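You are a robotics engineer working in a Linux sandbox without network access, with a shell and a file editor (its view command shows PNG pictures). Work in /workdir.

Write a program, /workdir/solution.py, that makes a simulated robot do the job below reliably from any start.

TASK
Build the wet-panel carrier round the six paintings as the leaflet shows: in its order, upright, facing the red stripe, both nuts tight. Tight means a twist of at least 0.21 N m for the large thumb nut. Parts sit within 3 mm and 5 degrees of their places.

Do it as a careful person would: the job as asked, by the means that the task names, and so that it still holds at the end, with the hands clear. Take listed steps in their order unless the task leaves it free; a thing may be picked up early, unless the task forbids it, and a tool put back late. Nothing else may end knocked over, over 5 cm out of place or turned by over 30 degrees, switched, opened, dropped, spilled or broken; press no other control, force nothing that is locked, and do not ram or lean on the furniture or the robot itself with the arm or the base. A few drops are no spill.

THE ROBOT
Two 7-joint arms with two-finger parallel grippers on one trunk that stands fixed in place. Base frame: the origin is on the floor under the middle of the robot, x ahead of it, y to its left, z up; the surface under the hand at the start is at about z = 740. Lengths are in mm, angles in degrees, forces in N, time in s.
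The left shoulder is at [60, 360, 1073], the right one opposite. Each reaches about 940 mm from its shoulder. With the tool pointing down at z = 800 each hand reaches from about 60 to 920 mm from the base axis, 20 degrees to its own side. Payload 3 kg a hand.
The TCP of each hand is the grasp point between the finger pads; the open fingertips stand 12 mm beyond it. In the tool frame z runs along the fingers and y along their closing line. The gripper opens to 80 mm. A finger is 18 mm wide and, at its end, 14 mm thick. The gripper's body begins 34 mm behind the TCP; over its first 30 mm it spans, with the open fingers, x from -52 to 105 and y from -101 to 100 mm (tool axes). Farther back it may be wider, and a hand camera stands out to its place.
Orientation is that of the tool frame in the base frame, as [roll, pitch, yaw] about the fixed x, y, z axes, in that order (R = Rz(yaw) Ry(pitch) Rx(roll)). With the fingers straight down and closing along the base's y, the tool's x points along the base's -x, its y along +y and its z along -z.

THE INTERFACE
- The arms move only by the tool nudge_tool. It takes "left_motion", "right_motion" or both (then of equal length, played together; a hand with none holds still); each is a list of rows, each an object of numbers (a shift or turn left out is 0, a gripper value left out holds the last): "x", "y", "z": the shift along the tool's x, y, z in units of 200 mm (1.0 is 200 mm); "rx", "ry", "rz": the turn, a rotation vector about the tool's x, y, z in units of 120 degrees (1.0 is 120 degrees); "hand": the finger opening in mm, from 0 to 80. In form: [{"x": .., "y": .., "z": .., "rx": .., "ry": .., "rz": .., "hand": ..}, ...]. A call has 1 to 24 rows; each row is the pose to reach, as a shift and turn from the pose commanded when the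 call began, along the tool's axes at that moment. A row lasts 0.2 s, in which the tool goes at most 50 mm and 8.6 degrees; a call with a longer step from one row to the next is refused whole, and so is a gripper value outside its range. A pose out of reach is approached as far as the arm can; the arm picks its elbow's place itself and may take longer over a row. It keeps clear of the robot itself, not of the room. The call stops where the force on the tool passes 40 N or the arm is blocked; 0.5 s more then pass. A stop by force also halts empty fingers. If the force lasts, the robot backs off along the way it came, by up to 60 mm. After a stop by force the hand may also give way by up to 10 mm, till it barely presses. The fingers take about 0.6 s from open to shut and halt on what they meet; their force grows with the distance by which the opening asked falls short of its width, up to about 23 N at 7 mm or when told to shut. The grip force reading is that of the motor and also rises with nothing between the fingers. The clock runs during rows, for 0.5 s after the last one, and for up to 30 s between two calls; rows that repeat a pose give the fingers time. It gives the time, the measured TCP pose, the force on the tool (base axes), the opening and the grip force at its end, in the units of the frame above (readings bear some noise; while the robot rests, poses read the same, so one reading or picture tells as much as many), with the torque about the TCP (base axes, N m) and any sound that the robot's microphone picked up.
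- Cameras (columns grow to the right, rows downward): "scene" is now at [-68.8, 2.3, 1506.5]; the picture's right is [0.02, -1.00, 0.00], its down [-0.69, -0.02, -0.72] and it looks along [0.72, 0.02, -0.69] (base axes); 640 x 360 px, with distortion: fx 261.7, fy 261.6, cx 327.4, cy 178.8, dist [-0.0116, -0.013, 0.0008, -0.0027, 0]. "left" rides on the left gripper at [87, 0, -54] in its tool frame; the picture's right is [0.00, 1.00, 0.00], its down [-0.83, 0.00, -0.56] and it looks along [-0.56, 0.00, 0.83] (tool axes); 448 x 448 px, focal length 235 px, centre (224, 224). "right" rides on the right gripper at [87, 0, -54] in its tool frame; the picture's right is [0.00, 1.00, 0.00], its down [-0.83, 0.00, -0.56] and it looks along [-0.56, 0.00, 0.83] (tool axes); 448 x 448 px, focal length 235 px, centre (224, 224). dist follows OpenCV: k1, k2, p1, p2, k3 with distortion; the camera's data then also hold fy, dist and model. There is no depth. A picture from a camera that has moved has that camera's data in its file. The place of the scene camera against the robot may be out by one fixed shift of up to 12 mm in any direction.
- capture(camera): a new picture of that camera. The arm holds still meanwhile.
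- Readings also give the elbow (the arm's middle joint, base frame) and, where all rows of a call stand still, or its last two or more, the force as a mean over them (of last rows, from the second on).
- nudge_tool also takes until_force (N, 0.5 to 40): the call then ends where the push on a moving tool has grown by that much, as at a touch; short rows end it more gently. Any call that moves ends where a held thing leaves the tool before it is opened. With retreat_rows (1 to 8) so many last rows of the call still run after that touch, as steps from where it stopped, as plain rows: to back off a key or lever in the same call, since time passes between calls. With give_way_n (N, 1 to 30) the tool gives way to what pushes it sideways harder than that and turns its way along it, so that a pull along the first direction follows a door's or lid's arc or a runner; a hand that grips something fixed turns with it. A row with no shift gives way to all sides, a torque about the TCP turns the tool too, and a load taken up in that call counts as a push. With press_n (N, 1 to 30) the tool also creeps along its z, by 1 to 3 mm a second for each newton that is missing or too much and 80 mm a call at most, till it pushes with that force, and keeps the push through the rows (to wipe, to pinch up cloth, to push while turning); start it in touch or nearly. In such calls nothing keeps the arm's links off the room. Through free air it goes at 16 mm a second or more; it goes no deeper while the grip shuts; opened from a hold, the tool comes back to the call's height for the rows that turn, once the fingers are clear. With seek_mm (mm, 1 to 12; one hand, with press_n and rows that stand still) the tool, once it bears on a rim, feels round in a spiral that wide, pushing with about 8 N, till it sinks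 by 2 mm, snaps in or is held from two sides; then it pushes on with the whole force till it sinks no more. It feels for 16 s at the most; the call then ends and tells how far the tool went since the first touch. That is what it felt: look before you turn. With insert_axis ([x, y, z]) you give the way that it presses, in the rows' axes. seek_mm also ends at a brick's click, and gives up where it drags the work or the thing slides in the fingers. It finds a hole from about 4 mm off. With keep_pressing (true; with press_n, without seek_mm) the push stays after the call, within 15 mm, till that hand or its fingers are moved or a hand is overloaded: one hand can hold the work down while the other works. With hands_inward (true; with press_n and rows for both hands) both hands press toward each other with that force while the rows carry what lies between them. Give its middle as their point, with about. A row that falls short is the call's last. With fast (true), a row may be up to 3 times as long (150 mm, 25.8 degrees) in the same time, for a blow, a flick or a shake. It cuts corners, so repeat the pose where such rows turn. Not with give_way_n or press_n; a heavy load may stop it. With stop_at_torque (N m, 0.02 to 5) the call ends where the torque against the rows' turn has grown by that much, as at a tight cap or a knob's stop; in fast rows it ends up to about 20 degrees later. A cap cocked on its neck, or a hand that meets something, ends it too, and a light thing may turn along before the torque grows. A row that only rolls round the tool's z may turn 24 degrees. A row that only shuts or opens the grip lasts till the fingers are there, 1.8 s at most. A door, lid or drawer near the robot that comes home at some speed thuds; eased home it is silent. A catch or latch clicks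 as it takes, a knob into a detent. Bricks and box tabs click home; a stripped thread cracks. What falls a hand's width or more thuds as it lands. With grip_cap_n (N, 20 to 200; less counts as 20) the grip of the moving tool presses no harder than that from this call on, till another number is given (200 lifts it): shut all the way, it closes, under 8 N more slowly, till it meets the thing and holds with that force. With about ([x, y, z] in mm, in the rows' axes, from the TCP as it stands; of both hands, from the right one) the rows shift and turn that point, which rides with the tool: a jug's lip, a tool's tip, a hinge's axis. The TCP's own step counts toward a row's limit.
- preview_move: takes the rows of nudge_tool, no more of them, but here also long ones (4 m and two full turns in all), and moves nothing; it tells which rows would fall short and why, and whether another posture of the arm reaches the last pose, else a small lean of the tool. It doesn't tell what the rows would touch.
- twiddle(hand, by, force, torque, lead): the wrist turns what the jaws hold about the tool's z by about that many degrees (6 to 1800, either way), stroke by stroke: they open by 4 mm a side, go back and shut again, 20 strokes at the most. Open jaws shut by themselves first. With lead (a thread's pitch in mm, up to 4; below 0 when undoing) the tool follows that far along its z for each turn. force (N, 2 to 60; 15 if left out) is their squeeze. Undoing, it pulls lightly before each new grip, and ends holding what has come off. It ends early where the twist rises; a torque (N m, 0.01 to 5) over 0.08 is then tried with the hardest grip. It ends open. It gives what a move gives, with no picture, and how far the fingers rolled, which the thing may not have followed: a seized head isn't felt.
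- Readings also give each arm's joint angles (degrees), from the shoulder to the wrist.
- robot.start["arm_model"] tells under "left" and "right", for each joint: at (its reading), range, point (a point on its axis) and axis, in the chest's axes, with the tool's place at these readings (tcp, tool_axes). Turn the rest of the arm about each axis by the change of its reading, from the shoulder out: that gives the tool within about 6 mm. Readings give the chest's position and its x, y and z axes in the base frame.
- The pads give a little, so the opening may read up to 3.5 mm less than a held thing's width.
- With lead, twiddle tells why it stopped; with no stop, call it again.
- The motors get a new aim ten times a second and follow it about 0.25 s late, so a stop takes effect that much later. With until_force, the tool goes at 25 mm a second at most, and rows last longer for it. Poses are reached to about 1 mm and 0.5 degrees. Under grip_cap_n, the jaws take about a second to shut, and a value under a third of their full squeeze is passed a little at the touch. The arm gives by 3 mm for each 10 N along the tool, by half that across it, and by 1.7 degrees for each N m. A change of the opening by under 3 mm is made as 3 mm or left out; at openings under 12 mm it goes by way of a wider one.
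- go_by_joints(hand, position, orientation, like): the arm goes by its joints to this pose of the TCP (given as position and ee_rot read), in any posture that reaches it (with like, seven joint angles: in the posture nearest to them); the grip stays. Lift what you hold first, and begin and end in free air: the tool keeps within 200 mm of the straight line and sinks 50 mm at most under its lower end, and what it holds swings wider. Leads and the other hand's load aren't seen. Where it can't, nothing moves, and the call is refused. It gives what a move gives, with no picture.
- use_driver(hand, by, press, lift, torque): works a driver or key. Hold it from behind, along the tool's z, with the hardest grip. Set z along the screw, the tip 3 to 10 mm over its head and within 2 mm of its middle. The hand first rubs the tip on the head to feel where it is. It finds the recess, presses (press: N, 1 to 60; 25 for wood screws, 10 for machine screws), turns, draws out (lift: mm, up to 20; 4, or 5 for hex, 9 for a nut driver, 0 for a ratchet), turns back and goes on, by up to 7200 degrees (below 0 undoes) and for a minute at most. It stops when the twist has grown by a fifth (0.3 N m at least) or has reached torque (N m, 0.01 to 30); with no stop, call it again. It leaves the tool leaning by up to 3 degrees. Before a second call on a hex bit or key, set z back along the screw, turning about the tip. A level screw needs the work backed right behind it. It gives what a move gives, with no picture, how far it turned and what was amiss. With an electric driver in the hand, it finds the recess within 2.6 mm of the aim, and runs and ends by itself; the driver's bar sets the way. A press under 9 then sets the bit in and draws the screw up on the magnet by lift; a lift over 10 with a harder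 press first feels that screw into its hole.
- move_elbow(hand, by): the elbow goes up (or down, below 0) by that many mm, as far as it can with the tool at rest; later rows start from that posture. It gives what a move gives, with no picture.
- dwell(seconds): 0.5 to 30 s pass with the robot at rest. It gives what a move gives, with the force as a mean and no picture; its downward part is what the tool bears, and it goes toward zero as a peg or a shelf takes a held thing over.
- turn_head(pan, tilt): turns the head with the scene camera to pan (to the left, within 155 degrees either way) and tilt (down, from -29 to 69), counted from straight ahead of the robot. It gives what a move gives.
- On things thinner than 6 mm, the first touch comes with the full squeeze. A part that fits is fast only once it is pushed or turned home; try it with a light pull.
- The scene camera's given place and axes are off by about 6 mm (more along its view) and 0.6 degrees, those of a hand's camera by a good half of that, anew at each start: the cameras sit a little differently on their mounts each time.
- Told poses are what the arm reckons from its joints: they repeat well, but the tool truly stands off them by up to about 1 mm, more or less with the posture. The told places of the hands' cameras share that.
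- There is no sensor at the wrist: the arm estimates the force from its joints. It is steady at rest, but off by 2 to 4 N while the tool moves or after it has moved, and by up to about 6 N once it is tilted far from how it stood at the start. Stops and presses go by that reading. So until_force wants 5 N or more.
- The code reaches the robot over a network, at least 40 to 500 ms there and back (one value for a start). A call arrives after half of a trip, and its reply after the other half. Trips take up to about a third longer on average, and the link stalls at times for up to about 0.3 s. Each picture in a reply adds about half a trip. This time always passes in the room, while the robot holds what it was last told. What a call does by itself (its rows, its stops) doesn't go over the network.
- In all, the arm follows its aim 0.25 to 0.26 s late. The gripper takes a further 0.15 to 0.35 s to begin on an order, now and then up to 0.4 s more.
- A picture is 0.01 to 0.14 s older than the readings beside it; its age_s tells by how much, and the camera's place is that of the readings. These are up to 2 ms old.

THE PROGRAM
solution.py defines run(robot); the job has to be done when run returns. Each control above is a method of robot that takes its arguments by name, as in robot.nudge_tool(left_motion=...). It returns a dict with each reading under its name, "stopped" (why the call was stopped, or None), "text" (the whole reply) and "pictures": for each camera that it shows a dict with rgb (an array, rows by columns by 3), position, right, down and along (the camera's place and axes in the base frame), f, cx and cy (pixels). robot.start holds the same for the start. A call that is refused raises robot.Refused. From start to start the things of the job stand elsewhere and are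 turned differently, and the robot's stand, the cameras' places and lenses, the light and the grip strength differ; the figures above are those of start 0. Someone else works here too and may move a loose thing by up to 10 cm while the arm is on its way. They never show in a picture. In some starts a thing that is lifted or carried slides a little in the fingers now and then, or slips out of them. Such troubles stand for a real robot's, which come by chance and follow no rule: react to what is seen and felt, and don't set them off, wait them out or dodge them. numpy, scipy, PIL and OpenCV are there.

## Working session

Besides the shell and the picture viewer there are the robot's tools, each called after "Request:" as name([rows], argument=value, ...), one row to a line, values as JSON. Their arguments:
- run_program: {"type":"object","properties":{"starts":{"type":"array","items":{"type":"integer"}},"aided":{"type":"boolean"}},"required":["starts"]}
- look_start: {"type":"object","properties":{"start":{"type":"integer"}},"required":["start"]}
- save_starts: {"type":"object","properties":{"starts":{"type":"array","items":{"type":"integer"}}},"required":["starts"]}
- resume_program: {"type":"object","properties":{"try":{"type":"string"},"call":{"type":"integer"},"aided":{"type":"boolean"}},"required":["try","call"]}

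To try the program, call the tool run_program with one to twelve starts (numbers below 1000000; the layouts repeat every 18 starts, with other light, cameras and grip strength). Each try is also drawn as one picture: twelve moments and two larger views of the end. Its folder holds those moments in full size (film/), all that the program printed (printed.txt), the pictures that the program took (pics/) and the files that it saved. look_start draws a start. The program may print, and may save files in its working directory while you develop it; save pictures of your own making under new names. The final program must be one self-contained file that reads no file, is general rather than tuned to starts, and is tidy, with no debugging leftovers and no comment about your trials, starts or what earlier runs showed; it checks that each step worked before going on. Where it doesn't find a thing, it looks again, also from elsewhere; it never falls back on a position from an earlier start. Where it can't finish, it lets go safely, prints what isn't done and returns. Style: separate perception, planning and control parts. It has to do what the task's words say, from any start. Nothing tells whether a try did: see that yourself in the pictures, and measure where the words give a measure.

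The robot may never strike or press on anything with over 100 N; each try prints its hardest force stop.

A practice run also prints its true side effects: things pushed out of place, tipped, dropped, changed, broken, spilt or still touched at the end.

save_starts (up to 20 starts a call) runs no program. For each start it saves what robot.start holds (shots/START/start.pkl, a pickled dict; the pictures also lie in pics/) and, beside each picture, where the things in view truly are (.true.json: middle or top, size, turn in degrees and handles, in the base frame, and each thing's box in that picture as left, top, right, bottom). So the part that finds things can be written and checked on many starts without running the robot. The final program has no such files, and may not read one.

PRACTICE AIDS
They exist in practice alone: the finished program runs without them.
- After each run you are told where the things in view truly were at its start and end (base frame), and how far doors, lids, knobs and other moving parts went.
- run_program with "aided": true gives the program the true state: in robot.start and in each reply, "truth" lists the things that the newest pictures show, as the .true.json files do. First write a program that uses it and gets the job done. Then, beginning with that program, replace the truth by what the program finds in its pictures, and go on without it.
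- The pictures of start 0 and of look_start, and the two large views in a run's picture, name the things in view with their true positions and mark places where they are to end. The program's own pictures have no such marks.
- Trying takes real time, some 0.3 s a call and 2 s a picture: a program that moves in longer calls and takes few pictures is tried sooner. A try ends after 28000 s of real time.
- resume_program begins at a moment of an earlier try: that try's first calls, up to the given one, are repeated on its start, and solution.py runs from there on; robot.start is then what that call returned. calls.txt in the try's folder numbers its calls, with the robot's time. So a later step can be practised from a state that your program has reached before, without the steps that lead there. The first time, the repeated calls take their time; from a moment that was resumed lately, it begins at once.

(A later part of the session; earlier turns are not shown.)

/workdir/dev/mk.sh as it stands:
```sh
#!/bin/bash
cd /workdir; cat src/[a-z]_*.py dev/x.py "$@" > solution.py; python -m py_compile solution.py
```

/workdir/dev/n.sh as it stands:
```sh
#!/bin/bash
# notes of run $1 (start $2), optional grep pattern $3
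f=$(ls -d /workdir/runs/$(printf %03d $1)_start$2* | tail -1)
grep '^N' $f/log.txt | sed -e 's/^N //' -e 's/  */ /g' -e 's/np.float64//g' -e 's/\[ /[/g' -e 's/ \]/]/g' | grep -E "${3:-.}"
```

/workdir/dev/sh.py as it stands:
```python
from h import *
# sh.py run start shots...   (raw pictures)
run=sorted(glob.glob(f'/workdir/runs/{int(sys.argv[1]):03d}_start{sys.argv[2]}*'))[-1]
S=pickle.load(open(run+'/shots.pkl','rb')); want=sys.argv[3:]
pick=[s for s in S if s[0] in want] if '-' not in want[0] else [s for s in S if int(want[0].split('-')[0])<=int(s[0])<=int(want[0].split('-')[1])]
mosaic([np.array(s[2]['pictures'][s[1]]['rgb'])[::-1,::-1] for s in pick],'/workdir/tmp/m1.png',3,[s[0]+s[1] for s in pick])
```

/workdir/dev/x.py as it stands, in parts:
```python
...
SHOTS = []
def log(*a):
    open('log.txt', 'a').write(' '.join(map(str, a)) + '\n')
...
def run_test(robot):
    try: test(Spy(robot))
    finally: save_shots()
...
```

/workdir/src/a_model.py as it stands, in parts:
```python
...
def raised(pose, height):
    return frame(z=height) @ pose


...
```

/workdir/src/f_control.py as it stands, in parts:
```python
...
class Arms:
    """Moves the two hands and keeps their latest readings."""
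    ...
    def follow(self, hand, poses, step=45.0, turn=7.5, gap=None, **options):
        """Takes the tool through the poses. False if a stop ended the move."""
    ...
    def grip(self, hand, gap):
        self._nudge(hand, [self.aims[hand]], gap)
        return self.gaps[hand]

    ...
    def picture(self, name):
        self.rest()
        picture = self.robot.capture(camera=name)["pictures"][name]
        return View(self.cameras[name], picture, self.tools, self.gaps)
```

```bash
cd /workdir; cat src/c_finding.py
```

```text
# =====================================================================================
# Perception: finding the things on the table
# =====================================================================================

class Overhead:
    """What several views agree on at a given height, as maps seen from above.

    A cell holds a level edge's strength times the cosine and sine of twice its direction,
    so that clutter cancels out, and how far it stands out by the warm colour of wood.
    """

    CELL = 3.0

    def __init__(self, views, area, known, farthest=750.0):
        self.views, self.low, self.farthest = views, np.array(area[0], float), farthest
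        self.count = np.ceil((np.array(area[1]) - self.low) / self.CELL).astype(int)
        self.masks = [uncovered(view, known).astype(np.float32) for view in views]
        self.levels = {}

    def level(self, height):
        if height not in self.levels:
            xs, ys = np.meshgrid(*[low + (np.arange(2 * count) - 0.5) * self.CELL / 2
                                   for low, count in zip(self.low, self.count)], indexing="ij")
            points = np.stack([xs, ys, np.full(xs.shape, TABLE + height)], -1)
            total, weights = 0.0, 0.6
            for view, mask in zip(self.views, self.masks):
                pixels, depth = view.project(points)
                distance = np.linalg.norm(points - view.eye[:3, 3], axis=-1)
                weight = view.sample(pixels, mask) * view.shows(pixels) * np.clip((self.farthest - distance) / 250, 0, 1)
                total = total + weight[..., None] * self._features(view.sample(pixels), depth / view.focal[0])
                weights = weights + weight
            agreed = cv2.resize((total / weights[..., None]).astype(np.float32), tuple(self.count[::-1]),
                                interpolation=cv2.INTER_AREA)
            edges, warm = agreed[..., :2], np.maximum(agreed[..., 2] - 0.3, 0)
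            self.levels[height] = np.dstack([cv2.GaussianBlur(edges, (0, 0), 0.6) - 0.7 * cv2.GaussianBlur(edges, (0, 0), 3.5),
                                             cv2.GaussianBlur(warm, (0, 0), 1.0) - cv2.GaussianBlur(warm, (0, 0), 9.0)])
        return self.levels[height]

    def _features(self, image, pixel_size):
        smooth = cv2.GaussianBlur(image @ OPPONENT, (0, 0), 0.7)
        along_x, along_y = (cv2.Sobel(smooth, cv2.CV_32F, *order, scale=0.125) for order in ((0, 1), (1, 0)))
        xx, yy, xy = ((a * b).sum(-1) for a, b in ((along_x, along_x), (along_y, along_y), (along_x, along_y)))
        light = np.abs(smooth[..., 0]) + 25
        contrast = np.sqrt((xx + yy) * 150 / light) * pixel_size / (self.CELL / 2)
        strength = sureness(contrast / 1.6) / (xx + yy + 1e-6)
        return np.dstack([(yy - xx) * strength, -2 * xy * strength, np.clip(smooth[..., 1] / light * 6 - 0.5, 0, 1)])

    def likely_poses(self, group, count, yaws):
        """The poses on the table at which a group of parts fits best, the best first."""
        marks = landmarks(group)
        pad = int(np.linalg.norm(marks[:, :2], axis=1).max() / self.CELL) + 2
        maps = {height: np.pad(self.level(height), ((pad, pad), (pad, pad), (0, 0))) for height in set(marks[:, 2])}
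        peaks = []
        for yaw in yaws:
            cells = np.round(apply(frame(yaw=yaw), marks[:, :3])[:, :2] / self.CELL).astype(int) + pad
            score, answers = np.zeros(self.count, np.float32), {}
            for (i, j), (height, direction) in zip(cells, marks[:, 2:]):
                if (height, direction) not in answers:
                    twice = np.radians(2 * (direction + yaw))
                    answers[height, direction] = maps[height] @ np.float32(Z if direction < 0 else [np.cos(twice), np.sin(twice), 0])
                score += answers[height, direction][i:i + self.count[0], j:j + self.count[1]]
            tops = np.argwhere(score >= cv2.dilate(score, np.ones((7, 7), np.uint8)))
            tops = tops[np.argsort(-score[tuple(tops.T)])[:count]]
            peaks += [(score[i, j], *(self.low + np.array([i, j]) * self.CELL), yaw) for i, j in tops]
        chosen = []
        for _, *peak in sorted(peaks, reverse=True):
            if all(np.hypot(peak[0] - x, peak[1] - y) > 14 or abs(wrap(peak[2] - yaw)) > 15 for x, y, yaw in chosen):
                chosen.append(peak)
            if len(chosen) == count:
                break
        return [frame(x, y, TABLE, yaw) for x, y, yaw in chosen]


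def uncovered(view, parts):
    """The pixels of a view that show neither the fingers nor one of the parts."""
    mask = np.zeros(view.free.shape, np.uint8)
    for part in parts:
        for box in part.shape.boxes if part.kind == "leaflet" else part.shape.hull:
            pixels, depth = view.project(apply(part.world(view.tools), box_corners(box)))
            if depth.min() > 20:
                cv2.fillConvexPoly(mask, cv2.convexHull(np.round(pixels).astype(np.int32)), 1)
    return view.free & (cv2.dilate(mask, np.ones((3, 3), np.uint8)) == 0)


WOOD = {"wall": list(itertools.product([0], np.linspace(-70, 70, 13), (20, 64, WALL_HEIGHT))),
        "stand": list(itertools.product((-15, 15), np.linspace(-58, 58, 9), [STAND_HEIGHT])),
        "bar": list(itertools.product(np.linspace(-108, 108, 9), (-16, 16), [BAR_HEIGHT]))}


def landmarks(group):
    """What shows of a group from above, in its first part's frame: x, y, z and an edge's direction, or -1 for wood."""
    poses = [inverse(group[0].world()) @ part.world() for part in group]
    solids = np.concatenate([np.sort(apply(pose, part.shape.boxes), axis=1) for pose, part in zip(poses, group)])
    marks = []
    for pose, part in zip(poses, group):
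        marks += [(*apply(pose, point), -1) for point in WOOD.get(part.kind, ())]
        pieces = part.shape.pieces
        for piece in pieces[(np.abs(pieces[:, 5]) < 0.1) & ((pieces[:, 6] > 6.2) | (part.kind != "wall"))]:
            along = pose[:3, :3] @ piece[3:6]
            across = np.cross(along, Z)
            middle = apply(pose, piece[:3]) + piece[10] * across
            probes = middle + [[-1.5], [1.5]] * across + (0.5 + abs(piece[10])) * Z
            if not ((probes[:, None] < solids[:, 1]).all(2) & (probes[:, None, :2] > solids[:, 0, :2]).all(2)).any():
                marks.append((*middle, np.round(np.degrees(np.arctan2(along[1], along[0]))) % 180))
    return np.round(marks, 1)


def new_group(kind):
    """A thing as it stands at the start: the part that is on the table, followed by those that it holds."""
    base = Part(kind, frame(z=TABLE))
    if kind == "stand":
        return [base, Part("wall", frame(z=STAND_HEIGHT), base)]
    if kind == "rack":
        return [base] + [Part("painting" if slot else "guard", frame(0, y, SLOT_FLOOR), base) for slot, y in enumerate(SLOT_Y)]
    return [base]


MOUNT_SLACK = (3, 3, 4.5, 0.35, 0.35, 0.35)
VIEW_SLACK = (0.5, 0.5, 0.5, 0.06, 0.06, 0.06)
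TURNS = {"nut": [0], "rack": range(0, 360, 4), "leaflet": range(-130, -49, 2)}


def sliding(part, shift=3.0, turn=2.0):
    """How far the six values of a part that stands on the table may be off."""
    return shift, shift, 0, 0, 0, turn * (part.kind != "nut")


def group_support(views, scene, group):
    """How well the views bear out a group of parts; its weakest member counts half."""
    shares = []
    for part in group:
        share, amount = support(views, scene, part)
        shares.append((share * amount + 0.3 * 5) / (amount + 5))
    return (np.mean(shares) + min(shares)) / 2


def calibrate(views, scene, tolerances):
    """Fits the cameras' mounts together with the things that stand on the table."""
    freedoms = {part: sliding(part, 4, 3) for part in scene if part.parent is None}
    freedoms.update({view.camera: MOUNT_SLACK for view in views})
    refine(views, scene, freedoms, tolerances=tolerances)


def find_floor(views, area):
    """Finds the floor with cameras that aren't calibrated yet, and calibrates them on it."""
    floor, cameras, answers = Part("floor", frame(z=TABLE)), {view.camera for view in views}, []
    for floor.pose in Overhead(views, area, []).likely_poses([floor], 3, range(0, 180, 4)):
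        for camera in cameras:
            camera.pose = np.eye(4)
        calibrate(views, [floor], (7, 5, 4, 3, 2, 1))
        answers.append((group_support(views, [floor], [floor]), floor.pose, {camera: camera.pose for camera in cameras}))
    DEBUG.append(("floor", [a[:2] for a in answers]))  #dbg
    share, floor.pose, mounts = max(answers, key=lambda answer: answer[0])
    for camera in cameras:
        camera.pose = mounts[camera]
    return floor, share


def locate(group, views, known, overhead, tries=4):
    """Puts a group of parts where the views bear it out best, clear of the known ones. Returns that support."""
    base, scene, answers = group[0], known + group, [(0.0, group[0].pose)]
    taken = Solids.of_parts([part for part in known if part.holder is None])
    flips = (0, 180) if base.kind == "stand" else (0,)
    for pose in overhead.likely_poses(group, 60, TURNS.get(base.kind, range(0, 180, 4))):
        for flip in flips:
            base.pose = pose @ frame(yaw=flip)
            if Solids.of_parts(group).gap_to(taken) > -5:
                search(views, scene, base, sliding(base, 6, 4), (1.2, 1.2, 1, 1, 1, 1))
                refine(views, scene, {base: sliding(base)}, tolerances=(1.5, 1.0))
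                answers.append((group_support(views, scene, group), base.pose))
        if len(answers) > tries * len(flips) and max(share for share, _ in answers) > 0.62:
            break
    DEBUG.append((base.kind, answers[1:]))  #dbg
    share, base.pose = max(answers, key=lambda answer: answer[0])
    return share


def colours_at(views, scene, part, points):
    """The colours of points of a part in each view that shows them, and nan in the others."""
    colours = []
    for view in views:
        spots = apply(part.world(view.tools), points)
        pixels, depth = view.project(spots)
        shown = view.shows(pixels) & ~hidden(spots, view, scene) & (depth > 30) & (depth < 750)
        colours.append(np.where(shown[:, None], view.sample(pixels[None])[0], np.nan))
    return np.array(colours)


def known_mean(values, default=0.0):
    values = values[np.isfinite(values)]
    return values.mean() if len(values) > 5 else default


def stripe_lead(views, scene, floor):
    """How much redder the floor is along the edge where its stripe should be than along the opposite one."""
    redness = []
    for y in (-78, 78):
        red, green, _ = colours_at(views, scene, floor, [(x, y, FLOOR_TOP + 0.5) for x in range(-50, 51, 5)]).T
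        redness.append(known_mean((red - green) / (red + green + 10)))
    return redness[0] - redness[1]


def groove_lead(views, scene, wall):
    """How much more the face that should be grooved is striped at the grooves' pitch than the other face."""
    depths = []
    for x in (8.3, -8.3):
        line = [(x, y, z) for z in (40, 60, 80, 100) for y in np.arange(-72, 72, 2.25)]
        light = np.log(colours_at(views, scene, wall, line).sum(2) + 30).reshape(len(views), 4, 8, 8)
        wave = (light * np.exp(2j * np.pi * np.arange(8) / 8)).mean(3).reshape(len(views), -1)
        depths.append(max(abs(known_mean(row)) for row in wave))
    return depths[0] - depths[1]


def facing(views, part, sign):
    """The views that look at one side of a panel from well off its plane."""
    return [view for view in views if sign * unit(apply(inverse(part.world(view.tools)), view.eye[:3, 3]))[1] > 0.2]


def faces_backward(views, scene, painting):
    """Whether the side that should be painted is plain, while the other one shows a picture."""
    spreads = []
    for sign in (-1, 1):
        grid = [(x, 2.3 * sign, z) for x in range(-66, 67, 4) for z in range(56, 95, 4)]
        shown = [colours[colours.max(1) < 250] for colours in colours_at(facing(views, painting, sign), scene, painting, grid)]
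        spreads.append([(colours / (colours.sum(1, keepdims=True) + 20)).std(0).sum() for colours in shown if len(colours) > 200])
    painting.spreads = spreads  #dbg
    return all(spreads) and max(spreads[0]) < 0.028 and min(spreads[1]) > 2.5 * max(spreads[0])


HUES = {"purple": (280, 25), "blue": (216, 20), "green": (112, 28), "yellow": (48, 10), "orange": (25, 8), "red": (1, 10)}


def name_paintings(views, scene, paintings):
    """Names the paintings after their colours, as seen near their tops, where others shine on them least."""
    shares = []
    for painting in paintings:
        colours = [colours_at(views, scene, painting, [(x, 0, PAINTING_HEIGHT + 0.3) for x in range(-70, 71, 2)])]
        for sign in (-1, 1):
            grid = [(x, 2.3 * sign, z) for x in range(-68, 69, 4) for z in range(60, 97, 6)]
            colours.append(colours_at(facing(views, painting, sign), scene, painting, grid))
        colours = np.nan_to_num(np.concatenate([some.reshape(-1, 3) for some in colours]))
        hue, saturation, value = cv2.cvtColor(np.float32(colours[None] / 255), cv2.COLOR_RGB2HSV)[0].T
        weight = np.clip(saturation - 0.12, 0, 0.4) * np.minimum(value * 3, 1)
        shares.append([np.exp(-0.5 * (wrap(hue - middle) / width) ** 2) @ weight / (weight.sum() + 1)
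                       for middle, width in HUES.values()])
    rows, columns = linear_sum_assignment(-np.log(np.array(shares) + 0.02))
    for row, column in zip(rows, columns):
        paintings[row].name = list(HUES)[column] + " painting"
    DEBUG.append(("colours", np.array(shares)))  #dbg
    return np.array(shares)[rows, columns].min()


WORK_AREA = ((300, -740), (1020, 740))
THINGS = ("rack", "rack", "handle", "bar", "stand", "stand", "nut", "nut")
FOUND = 0.55


def turn_round(part):
    part.pose = part.pose @ frame(yaw=180)


def read_details(views, parts):
    """Settles what the outlines leave open: the sides of the stripe, the grooves and the pictures, and the colours.

    Returns whether the stripe and the colours were plain to see.
    """
    floor = next(part for part in parts if part.kind == "floor")
    if stripe_lead(views, parts, floor) < 0:
        turn_round(floor)
    for part in parts:
        if part.kind == "wall" and groove_lead(views, parts, part) < -0.08:
            turn_round(part)
        if part.kind == "painting" and faces_backward(views, parts, part):
            turn_round(part)
    clearness = name_paintings(views, parts, [part for part in parts if part.kind == "painting"])
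    DEBUG.append(("details", stripe_lead(views, parts, floor), clearness))  #dbg
    return stripe_lead(views, parts, floor) > 0.04 and clearness > 0.15


def first_scene(views):
    """All the things of the job as the views show them, and the names of those that they leave in doubt."""
    floor, share = find_floor(views, WORK_AREA)
    parts, doubts = [floor], [] if share >= FOUND else ["floor"]
    for kind in THINGS:
        group = new_group(kind)
        share = locate(group, views, parts, Overhead(views, WORK_AREA, parts))
        if share < FOUND:
            doubts.append(kind)
            continue
        parts += group
        if kind != "nut":
            calibrate(views, parts, (2, 1))
    if not doubts and not read_details(views, parts):
        doubts.append("colours")
    leaflet, middle = new_group("leaflet"), floor.pose[:2, 3]
    if locate(leaflet, views, parts, Overhead(views, (middle + (100, -450), middle + (560, 450)), parts, 1000)) > 0.45:
        parts += leaflet
    return parts, doubts


def follow_up(views, parts):
    """Fits the known things anew, and looks all over for those that have gone. Returns the ones not found."""
    gone = []
    for base in [part for part in parts if part.parent is None and part.kind != "leaflet"]:
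        group, pose = [base] + [part for part in parts if part.base is base and part is not base], base.pose
        search(views, parts, base, sliding(base, 9, 5), (1.2, 1.2, 1, 1, 1, 1))
        refine(views, parts, {base: sliding(base)}, tolerances=(1.5, 1.0))
        DEBUG.append(("follow", base.kind, group_support(views, parts, group)))  #dbg
        if group_support(views, parts, group) < FOUND:
            base.pose = pose
            gone.append(group)
    for group in list(gone):
        known, pose = [part for part in parts if not any(part in missing for missing in gone)], group[0].pose
        if locate(group, views, known, Overhead(views, WORK_AREA, known)) < FOUND:
            group[0].pose = pose
            continue
        gone.remove(group)
        if group[0].kind == "floor" and stripe_lead(views, parts, group[0]) < 0:
            turn_round(group[0])
    return [group[0] for group in gone]


DEBUG = []  #dbg
```

View /workdir/start0/pics/000_scene.png

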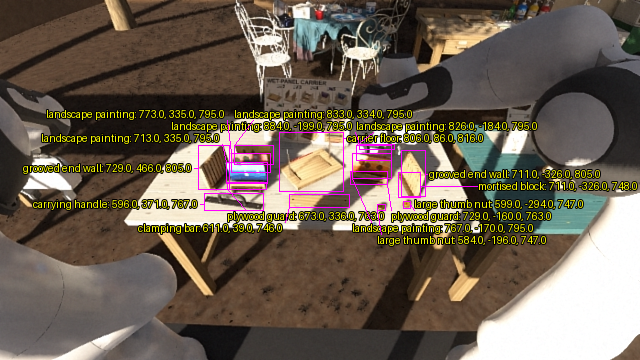

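```bash
cd /workdir; ls runs | tail -5; f=$(ls -d runs/039*); grep -n -E "^  #1(1[5-9]|2[0-9]|3[0-5]) " $f/log.txt | cut -c1-330; grep -A12 "choice guard" $f/log.txt | head -3 | cut -c1-200; dev/n.sh 39 9 | sed -n 28,45p
```

```text
037_start13
038_start9
039_start9
040_start9
041_start9
118:  #116 capture left shot 22
120:  #117 nudge l 2  [548.9, 403.2, 791.9] [179.9, -55.0, -102.3] F [-2.1, 4.6, -0.1] M [-0.24, 0.05, 0.29] gap 15.9 q [-21  37   1 115  46  72  25] t 228.5 
121:  #118 nudge l 7 {'until_force': 9.0} [544.5, 384.2, 777.8] [179.8, -55.0, -102.2] F [-1.5, 3.0, -0.7] M [-0.16, 0.16, 0.39] gap 15.9 q [-20  38   2 116  48  69  24] t 230.9 
122:  #119 nudge l 1  [544.7, 384.5, 778.0] [179.9, -55.0, -102.3] F [-1.8, 3.0, -0.5] M [-0.16, 0.14, 0.42] gap 3.3 q [-20  38   2 116  48  69  24] t 232.4 
123:  #120 nudge l 6 {'until_force': 14.0} [545.2, 384.4, 799.8] [179.8, -55.0, -102.2] F [-0.7, 2.5, -1.1] M [-0.25, 0.18, 0.14] gap 3.3 q [-20  35   2 118  47  71  26] t 234.6 
124:  #121 nudge l 4  [544.9, 383.8, 960.1] [179.8, -54.9, -102.2] F [1.3, 1.0, 0.2] M [-0.01, 0.21, 0.12] gap 3.3 q [-20  15   1 121  44  83  37] t 236.4 
125:  #122 go_by l 0 {'like': array([ 13.,  18.,   0., 119.,  72.,  58.,  52.])} [611.2, 106.6, 960.2] [179.7, -55.0, -91.1] F [-0.8, 1.5, -1.2] M [-0.22, 0.09, 0.14] gap 3.3 q [ 12  18   1 119  71  58  52] t 238.5 
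126:  #123 nudge l 2  [611.0, 106.6, 914.0] [179.7, -55.1, -91.1] F [-2.5, 0.8, 0.5] M [0.06, 0.02, 0.25] gap 3.3 q [ 12  23   1 118  74  56  47] t 239.8 
127:  #125 capture left shot 23
129:  #126 nudge l 2  [609.8, 107.8, 903.8] [179.7, -55.0, -91.1] F [-2.1, 0.8, -0.2] M [0.01, 0.08, 0.33] gap 3.3 q [ 12  24   2 118  75  56  46] t 243.6 
130:  #128 capture left shot 24
132:  #129 nudge l 1  [609.7, 107.6, 900.1] [179.7, -55.0, -91.1] F [-2.8, 1.2, -1.3] M [-0.11, -0.03, 0.38] gap 3.3 q [ 12  25   2 118  75  56  46] t 247.2 
133:  #130 nudge l 4 {'until_force': 6.0} [609.6, 107.7, 896.2] [179.7, -55.0, -91.2] F [-3.4, 0.9, 1.3] M [-0.04, 0.0, 0.53] gap 3.3 q [ 12  25   2 118  75  55  45] t 248.9 
134:  #131 nudge l 1  [609.9, 107.8, 895.2] [179.8, -55.0, -91.2] F [-2.6, 0.7, -0.8] M [-0.05, 0.13, 0.43] gap 13.3 q [ 12  25   2 118  75  55  45] t 250.4 
135:  #132 nudge l 9  [608.9, 32.2, 895.9] [179.9, -20.0, -91.1] F [-2.3, 2.3, -1.0] M [-0.28, -0.08, 0.09] gap 13.3 q [ 36  26  -8 113  36  38  90] t 253.2 
136:  #133 nudge l 1  [608.7, 31.9, 896.0] [-180.0, -20.1, -91.2] F [-2.6, 1.7, -1.0] M [-0.22, -0.12, 0.12] gap 0.0 q [ 36  26  -7 113  36  38  90] t 254.8 
137:  #134 nudge l 1  [608.7, 31.8, 904.2] [-180.0, -20.1, -91.2] F [-2.0, 1.1, -1.8] M [-0.4, -0.1, 0.11] gap 0.0 q [ 36  25  -8 113  35  38  90] t 256.1 
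139:  #135 nudge l 1  [608.9, 31.8, 904.2] [-180.0, -20.1, -91.2] F [-2.1, 1.3, -1.9] M [-0.4, -0.11, 0.11] gap 10.0 q [ 36  25  -8 113  35  38  90] t 257.5 
N == choice guard left 1.7 (180, 0) call 109
=== dump c109 at call 109
  #110 nudge r 1  [636.1, 109.1, 955.7] [-180.0, 0.3, 178.4] F [-0.3, 1.3, -2.3] M [-0.07, 0.14, 0.1] gap 30.0 q [40 42 -1 74  0 64 41] t 215.3 
survey ['floor', 'rack'] ['floor', (0.36)] ['rack', (0.82)] ['rack', (0.43)] ['handle', (0.85)] ['bar', (0.78)] ['stand', (0.86)] ['stand', (0.88)] ['nut', (0.8)] ['nut', (0.72)] floor 0.36 rack 0.44
 [('floor', 662, 30, -91), ('rack', 642, -273, -77), ('rack', 607, 293, -102), ('handle', 453, 239, 93), ('bar', 492, -46, 111), ('stand', 575, -431, 72), ('stand', 565, 448, -97), ('nut', 777, -388, 0), ('nut', 478, -206, 0), ('leaflet', 984, 90, -103)] [array([1.65, -1.94, 0.03, 0.21, -0.09, -0.32]), array([-3.7 , -0.52, 6.75, -0.28, 0.28, 0.02])]
!!!! trouble the left hand fell short ['survey', 'tour', 'travel', 'move']
```

```bash
cd /workdir; cat > dev/e19.py <<'EOF'
def show(a, tag):
    a.picture('left')
    for t in SHOTS[-1][2]['truth']:
        if ('wall' in t['name'] or 'guard' in t['name']) and t['centre'][2] > 0 and abs(t['centre'][1]) < 200: log('N', tag, t['name'], t['centre'], t['yaw'], t['tilt'])
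def test(robot):
    a = Arms(robot); show(a, 'start')
    a.grip('left', 13); show(a, 'opened')
def run(robot): run_test(robot)
EOF
dev/mk.sh dev/y.py dev/e19.py; ls runs/039*; sed -n 128,134p runs/039*/calls.txt
```

```text
c109.pkl
c52.pkl
c78.pkl
calls.txt
film
film.png
log.txt
pics
printed.txt
shots.pkl
solution.py
128 245.5 s capture
129 247.2 s nudge_tool
130 248.9 s nudge_tool
131 250.4 s nudge_tool
132 253.2 s nudge_tool
133 254.8 s nudge_tool
134 256.1 s nudge_tool
```

Request:
resume_program(try="039", call=130, aided=true)

```text
refused: try: one of 034_start13, 034_start11, 034_start17, 034_start10, 034_start15, 035_start13, 036_start13, 037_start13, 038_start9, 039_start9, 040_start9, 041_start9
```

Request:
resume_program(try="039_start9", call=130, aided=true)

```text
start 9: the program ran to its end; ended at 255 s after 5 calls; force stops 0; side effects: none; picture: runs/042_start9/film.png
truly, at the start (base frame, mm): carrier floor middle [662.0, 31.0, 816.0], turned -91.0 degrees; grooved end wall middle [565.0, 448.0, 805.0], turned -97.0 degrees; plywood guard middle [529.0, 310.0, 763.0], turned -102.0 degrees; grooved end wall middle [575.0, -429.0, 805.0], turned 72.0 degrees; plywood guard middle [564.0, -289.0, 763.0], turned -77.0 degrees; landscape painting middle [661.0, -267.0, 795.0], turned -77.0 degrees; landscape painting middle [568.0, 302.0, 795.0], turned -102.0 degrees; landscape painting middle [720.0, -253.0, 795.0], turned -77.0 degrees; landscape painting middle [685.0, 276.0, 795.0], turned -102.0 degrees; landscape painting middle [603.0, -280.0, 795.0], turned -77.0 degrees; landscape painting middle [627.0, 289.0, 795.0], turned -102.0 degrees; clamping bar middle [492.0, -45.0, 746.0], turned 111.0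 degrees; carrying handle middle [453.0, 239.0, 767.0], turned -88.0 degrees; large thumb nut middle [478.0, -205.0, 747.0], turned 178.0 degrees; large thumb nut middle [776.0, -386.0, 747.0], turned -111.0 degrees; slotted drying block middle [607.0, 293.0, 750.0], turned -102.0 degrees
truly, at the end (base frame, mm): carrier floor middle [663.0, 31.0, 816.0], turned -91.0 degrees; grooved end wall middle [662.0, 15.0, 763.0], turned -76.0 degrees; plywood guard middle [602.0, -10.0, 789.0], turned -89.0 degrees; grooved end wall middle [664.0, 109.0, 804.0], turned -91.0 degrees; plywood guard middle [564.0, -289.0, 763.0], turned -77.0 degrees; landscape painting middle [661.0, -267.0, 795.0], turned -77.0 degrees; landscape painting middle [568.0, 302.0, 795.0], turned -102.0 degrees; landscape painting middle [720.0, -253.0, 795.0], turned -77.0 degrees; landscape painting middle [685.0, 276.0, 795.0], turned -102.0 degrees; landscape painting middle [603.0, -280.0, 795.0], turned -77.0 degrees; landscape painting middle [627.0, 289.0, 795.0], turned -102.0 degrees; clamping bar middle [492.0, -45.0, 746.0], turned 111.0 degrees; carrying handle middle [453.0, 239.0, 767.0], turned -88.0 degrees; large thumb nut middle [478.0, -205.0, 747.0], turned 178.0 degrees; large thumb nut middle [776.0, -386.0, 747.0], turned -111.0 degrees; slotted drying block middle [607.0, 293.0, 750.0], turned -102.0 degrees
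```

```bash
cd /workdir; dev/n.sh 42 9; cat runs/042*/log.txt | cut -c1-260; dev/n.sh 39 9 | sed -n 18,28p; cd dev; python sh.py 39 9 124-129
```

```text
start grooved end wall [662.0, 15.0, 763.0] -50.0 90
start plywood guard [608.0, 31.0, 885.0] -91.0 3
start grooved end wall [664.0, 108.0, 805.0] -91.0 1
opened grooved end wall [662.0, 15.0, 763.0] -76.0 90
opened plywood guard [602.0, -10.0, 789.0] -89.0 0
opened grooved end wall [664.0, 109.0, 804.0] -91.0 0
  #2 capture left shot 0
N start grooved end wall [662.0, 15.0, 763.0] -50.0 90
N start plywood guard [608.0, 31.0, 885.0] -91.0 3
N start grooved end wall [664.0, 108.0, 805.0] -91.0 1
  #3 nudge l 1  [609.8, 107.7, 895.2] [179.8, -55.0, -91.2] F [-3.8, 0.7, -1.1] M [-0.06, -0.1, 0.49] gap 13.3 q [ 12  25   2 118  75  55  45] t 252.6 
  #5 capture left shot 1
N opened grooved end wall [662.0, 15.0, 763.0] -76.0 90
N opened plywood guard [602.0, -10.0, 789.0] -89.0 0
N opened grooved end wall [664.0, 109.0, 804.0] -91.0 0
seat wall [(0.86, [-0.7, 0.1]), (0.76, [-0.7, 0.1]), (0.35, [20.2, -1.1])]
confirm wall -0.6 T d[-0.6 1. -0.5] yaw 0.3 tilt 0
== choice guard left 1.7 (180, 0) call 109
sight guard base [-0.2 -0.4 -0.1] own [-0.2 0.1 0. 1.1 -0. 0.1] [0.94 38.76] T d[0.4 0.1 -0.] yaw 0.3 tilt 0
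over guard [-0.1 0. 0. 0.1 -0. -0.1] 0.87 base [0.2 0.2 -0.] T d[-0.3 0.3 -0.] yaw 0.2 tilt 0
over guard [-0.2 0. 0.2 0.1 -0. -0.1] 0.85 base [0.1 0.2 0.] T d[0. 0.4 -0.5] yaw 0.2 tilt 0
!!!! trouble the guard has slipped out ['assemble', 'seat_guard', 'refit']
survey ['floor', 'rack'] ['floor', (0.36)] ['rack', (0.84)] ['rack', (0.42)] ['handle', (0.84)] ['bar', (0.81)] ['stand', (0.85)] ['stand', (0.88)] ['nut', (0.8)] ['nut', (0.72)] floor 0.36 rack 0.43
 [('floor', 662, 30, -91), ('rack', 642, -273, -77), ('rack', 607, 293, -102), ('handle', 453, 239, 93), ('bar', 492, -46, 111), ('stand', 575, -431, 72), ('stand', 565, 448, -97), ('nut', 777, -388, 0), ('nut', 478, -206, 0), ('leaflet', 984, 90, -103)] [array([1.65, -1.94, 0.03, 0.21, -0.09, -0.32]), array([-3.7 , -0.52, 6.75, -0.28, 0.28, 0.02])]
!!!! trouble the left hand fell short ['survey', 'tour', 'travel', 'move']
survey ['floor', 'rack'] ['floor', (0.36)] ['rack', (0.82)] ['rack', (0.43)] ['handle', (0.85)] ['bar', (0.78)] ['stand', (0.86)] ['stand', (0.88)] ['nut', (0.8)] ['nut', (0.72)] floor 0.36 rack 0.44
```

View /workdir/tmp/m1.png

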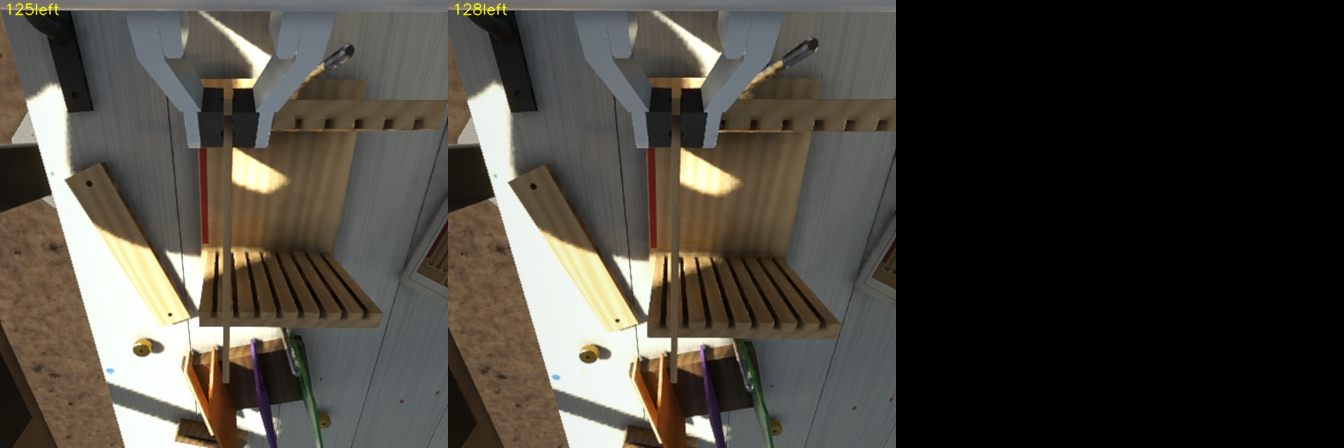

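```bash
cd /workdir; cat > dev/e19.py <<'EOF'
def show(a, tag):
    a.picture('left')
    log('N', tag, a.tools['left'][:3, 3], a.forces['left'], [(t['name'][:7], t['centre'], t['tilt']) for t in SHOTS[-1][2]['truth'] if ('wall' in t['name'] or 'guard' in t['name']) and abs(t['centre'][1]) < 200])
def test(robot):
    a = Arms(robot); show(a, 'start')
    p = a.aims['left']
    for k in range(1, 8):
        a.follow('left', [raised(p, -k)]); show(a, k)
def run(robot): run_test(robot)
EOF
dev/mk.sh dev/y.py dev/e19.py; grep -A3 -E "^  #(129|130) " runs/039*/log.txt | cut -c1-400; cat runs/040*/log.txt | cut -c1-220 | tail -12
```

```text
  #129 nudge l 1  [609.7, 107.6, 900.1] [179.7, -55.0, -91.1] F [-2.8, 1.2, -1.3] M [-0.11, -0.03, 0.38] gap 3.3 q [ 12  25   2 118  75  56  46] t 247.2 
  #130 nudge l 4 {'until_force': 6.0} [609.6, 107.7, 896.2] [179.7, -55.0, -91.2] F [-3.4, 0.9, 1.3] M [-0.04, 0.0, 0.53] gap 3.3 q [ 12  25   2 118  75  55  45] t 248.9 
  #131 nudge l 1  [609.9, 107.8, 895.2] [179.8, -55.0, -91.2] F [-2.6, 0.7, -0.8] M [-0.05, 0.13, 0.43] gap 13.3 q [ 12  25   2 118  75  55  45] t 250.4 
  #132 nudge l 9  [608.9, 32.2, 895.9] [179.9, -20.0, -91.1] F [-2.3, 2.3, -1.0] M [-0.28, -0.08, 0.09] gap 13.3 q [ 36  26  -8 113  36  38  90] t 253.2 
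  #133 nudge l 1  [608.7, 31.9, 896.0] [-180.0, -20.1, -91.2] F [-2.6, 1.7, -1.0] M [-0.22, -0.12, 0.12] gap 0.0 q [ 36  26  -7 113  36  38  90] t 254.8 
  #8 nudge l 4 {'until_force': 6.0} [610.1, 107.6, 896.4] [179.7, -55.1, -91.2] F [-4.4, 0.8, 3.5] M [-0.05, 0.09, 0.52] gap 3.3 q [ 12  25   2 118  75  55  45] t 258.9 
  #10 capture right shot 2
  #11 nudge l 1  [610.1, 107.5, 894.7] [179.8, -55.1, -91.2] F [-3.8, 0.3, -1.1] M [-0.05, -0.05, 0.4] gap 13.3 q [ 12  25   2 118  75  55  45] t 262.5 
  #13 capture right shot 3
  #14 nudge l 3  [609.9, 88.6, 894.5] [179.9, -46.2, -91.3] F [-1.9, 2.0, 0.5] M [-0.06, 0.02, 0.2] gap 13.3 q [ 17  24   1 118  69  48  53] t 266.2 
  #16 capture right shot 4
  #17 nudge l 3  [608.8, 69.8, 894.5] [179.9, -37.7, -91.2] F [-2.2, 2.9, 1.3] M [-0.13, 0.0, 0.14] gap 13.3 q [ 22  24   0 117  60  41  64] t 269.9 
  #19 capture right shot 5
  #20 nudge l 3  [609.2, 50.9, 894.9] [179.8, -28.9, -91.2] F [-1.3, 1.4, -0.3] M [-0.27, 0.23, 0.04] gap 13.3 q [ 29  25  -3 115  48  38  76] t 273.5 
  #22 capture right shot 6
  #23 nudge l 3  [608.6, 31.5, 894.5] [-179.9, -20.0, -91.3] F [0.5, 0.9, -2.8] M [-0.34, 0.34, 0.09] gap 13.3 q [ 36  26  -8 113  36  37  90] t 277.3 
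  #25 capture right shot 7
```

Request:
resume_program(try="039_start9", call=129, aided=true)

```text
start 9: the program ran to its end; ended at 272 s after 23 calls; force stops 0; side effects: pc guard0 is still touched; picture: runs/043_start9/film.png
truly, at the start (base frame, mm): carrier floor middle [662.0, 31.0, 816.0], turned -91.0 degrees; grooved end wall middle [565.0, 448.0, 805.0], turned -97.0 degrees; plywood guard middle [529.0, 310.0, 763.0], turned -102.0 degrees; grooved end wall middle [575.0, -429.0, 805.0], turned 72.0 degrees; plywood guard middle [564.0, -289.0, 763.0], turned -77.0 degrees; landscape painting middle [661.0, -267.0, 795.0], turned -77.0 degrees; landscape painting middle [568.0, 302.0, 795.0], turned -102.0 degrees; landscape painting middle [720.0, -253.0, 795.0], turned -77.0 degrees; landscape painting middle [685.0, 276.0, 795.0], turned -102.0 degrees; landscape painting middle [603.0, -280.0, 795.0], turned -77.0 degrees; landscape painting middle [627.0, 289.0, 795.0], turned -102.0 degrees; clamping bar middle [492.0, -45.0, 746.0], turned 111.0 degrees; carrying handle middle [453.0, 239.0, 767.0], turned -88.0 degrees; large thumb nut middle [478.0, -205.0, 747.0], turned 178.0 degrees; large thumb nut middle [776.0, -386.0, 747.0], turned -111.0 degrees; slotted drying block middle [607.0, 293.0, 750.0], turned -102.0 degrees
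truly, at the end (base frame, mm): carrier floor middle [662.0, 31.0, 816.0], turned -91.0 degrees; grooved end wall middle [661.0, -47.0, 804.0], turned 88.0 degrees; plywood guard middle [608.0, 32.0, 881.0], turned -91.0 degrees; grooved end wall middle [664.0, 108.0, 804.0], turned -91.0 degrees; plywood guard middle [564.0, -289.0, 763.0], turned -77.0 degrees; landscape painting middle [661.0, -267.0, 795.0], turned -77.0 degrees; landscape painting middle [568.0, 302.0, 795.0], turned -102.0 degrees; landscape painting middle [720.0, -253.0, 795.0], turned -77.0 degrees; landscape painting middle [685.0, 276.0, 795.0], turned -102.0 degrees; landscape painting middle [603.0, -280.0, 795.0], turned -77.0 degrees; landscape painting middle [627.0, 289.0, 795.0], turned -102.0 degrees; clamping bar middle [492.0, -45.0, 746.0], turned 111.0 degrees; carrying handle middle [453.0, 239.0, 767.0], turned -88.0 degrees; large thumb nut middle [478.0, -205.0, 747.0], turned 178.0 degrees; large thumb nut middle [776.0, -386.0, 747.0], turned -111.0 degrees; slotted drying block middle [607.0, 293.0, 750.0], turned -102.0 degrees
```

```bash
cd /workdir; dev/n.sh 43 9
```

```text
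start [609.8 107.8 900.3] [-2.7 1.1 -1.3] [('grooved', [661.0, -47.0, 804.0], 0), ('plywood', [608.0, 32.0, 885.0], 0), ('grooved', [664.0, 108.0, 804.0], 0)]
1 [609.8 107.7 899.2] [-2.8 1.1 -1.5] [('grooved', [661.0, -47.0, 804.0], 0), ('plywood', [608.0, 32.0, 884.0], 0), ('grooved', [664.0, 108.0, 804.0], 0)]
2 [609.8 107.7 898.2] [-2.9 1.1 -1.6] [('grooved', [661.0, -47.0, 804.0], 0), ('plywood', [608.0, 32.0, 883.0], 0), ('grooved', [664.0, 108.0, 804.0], 0)]
3 [609.8 107.7 897.1] [-2.6 0.6 -1.5] [('grooved', [661.0, -47.0, 804.0], 0), ('plywood', [608.0, 32.0, 882.0], 0), ('grooved', [664.0, 108.0, 804.0], 0)]
4 [610. 107.6 896.1] [-2.5 0.9 -0.4] [('grooved', [661.0, -47.0, 804.0], 0), ('plywood', [608.0, 32.0, 881.0], 0), ('grooved', [664.0, 108.0, 804.0], 0)]
5 [610. 107.6 896.1] [-2.9 1.1 1.4] [('grooved', [661.0, -47.0, 804.0], 0), ('plywood', [608.0, 32.0, 881.0], 0), ('grooved', [664.0, 108.0, 804.0], 0)]
6 [610.2 107.6 896.1] [-3.3 1.2 3.8] [('grooved', [661.0, -47.0, 804.0], 0), ('plywood', [608.0, 32.0, 881.0], 0), ('grooved', [664.0, 108.0, 804.0], 0)]
7 [610.4 107.6 896.2] [-3.5 1.1 6.1] [('grooved', [661.0, -47.0, 804.0], 0), ('plywood', [608.0, 32.0, 881.0], 0), ('grooved', [664.0, 108.0, 804.0], 0)]
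```

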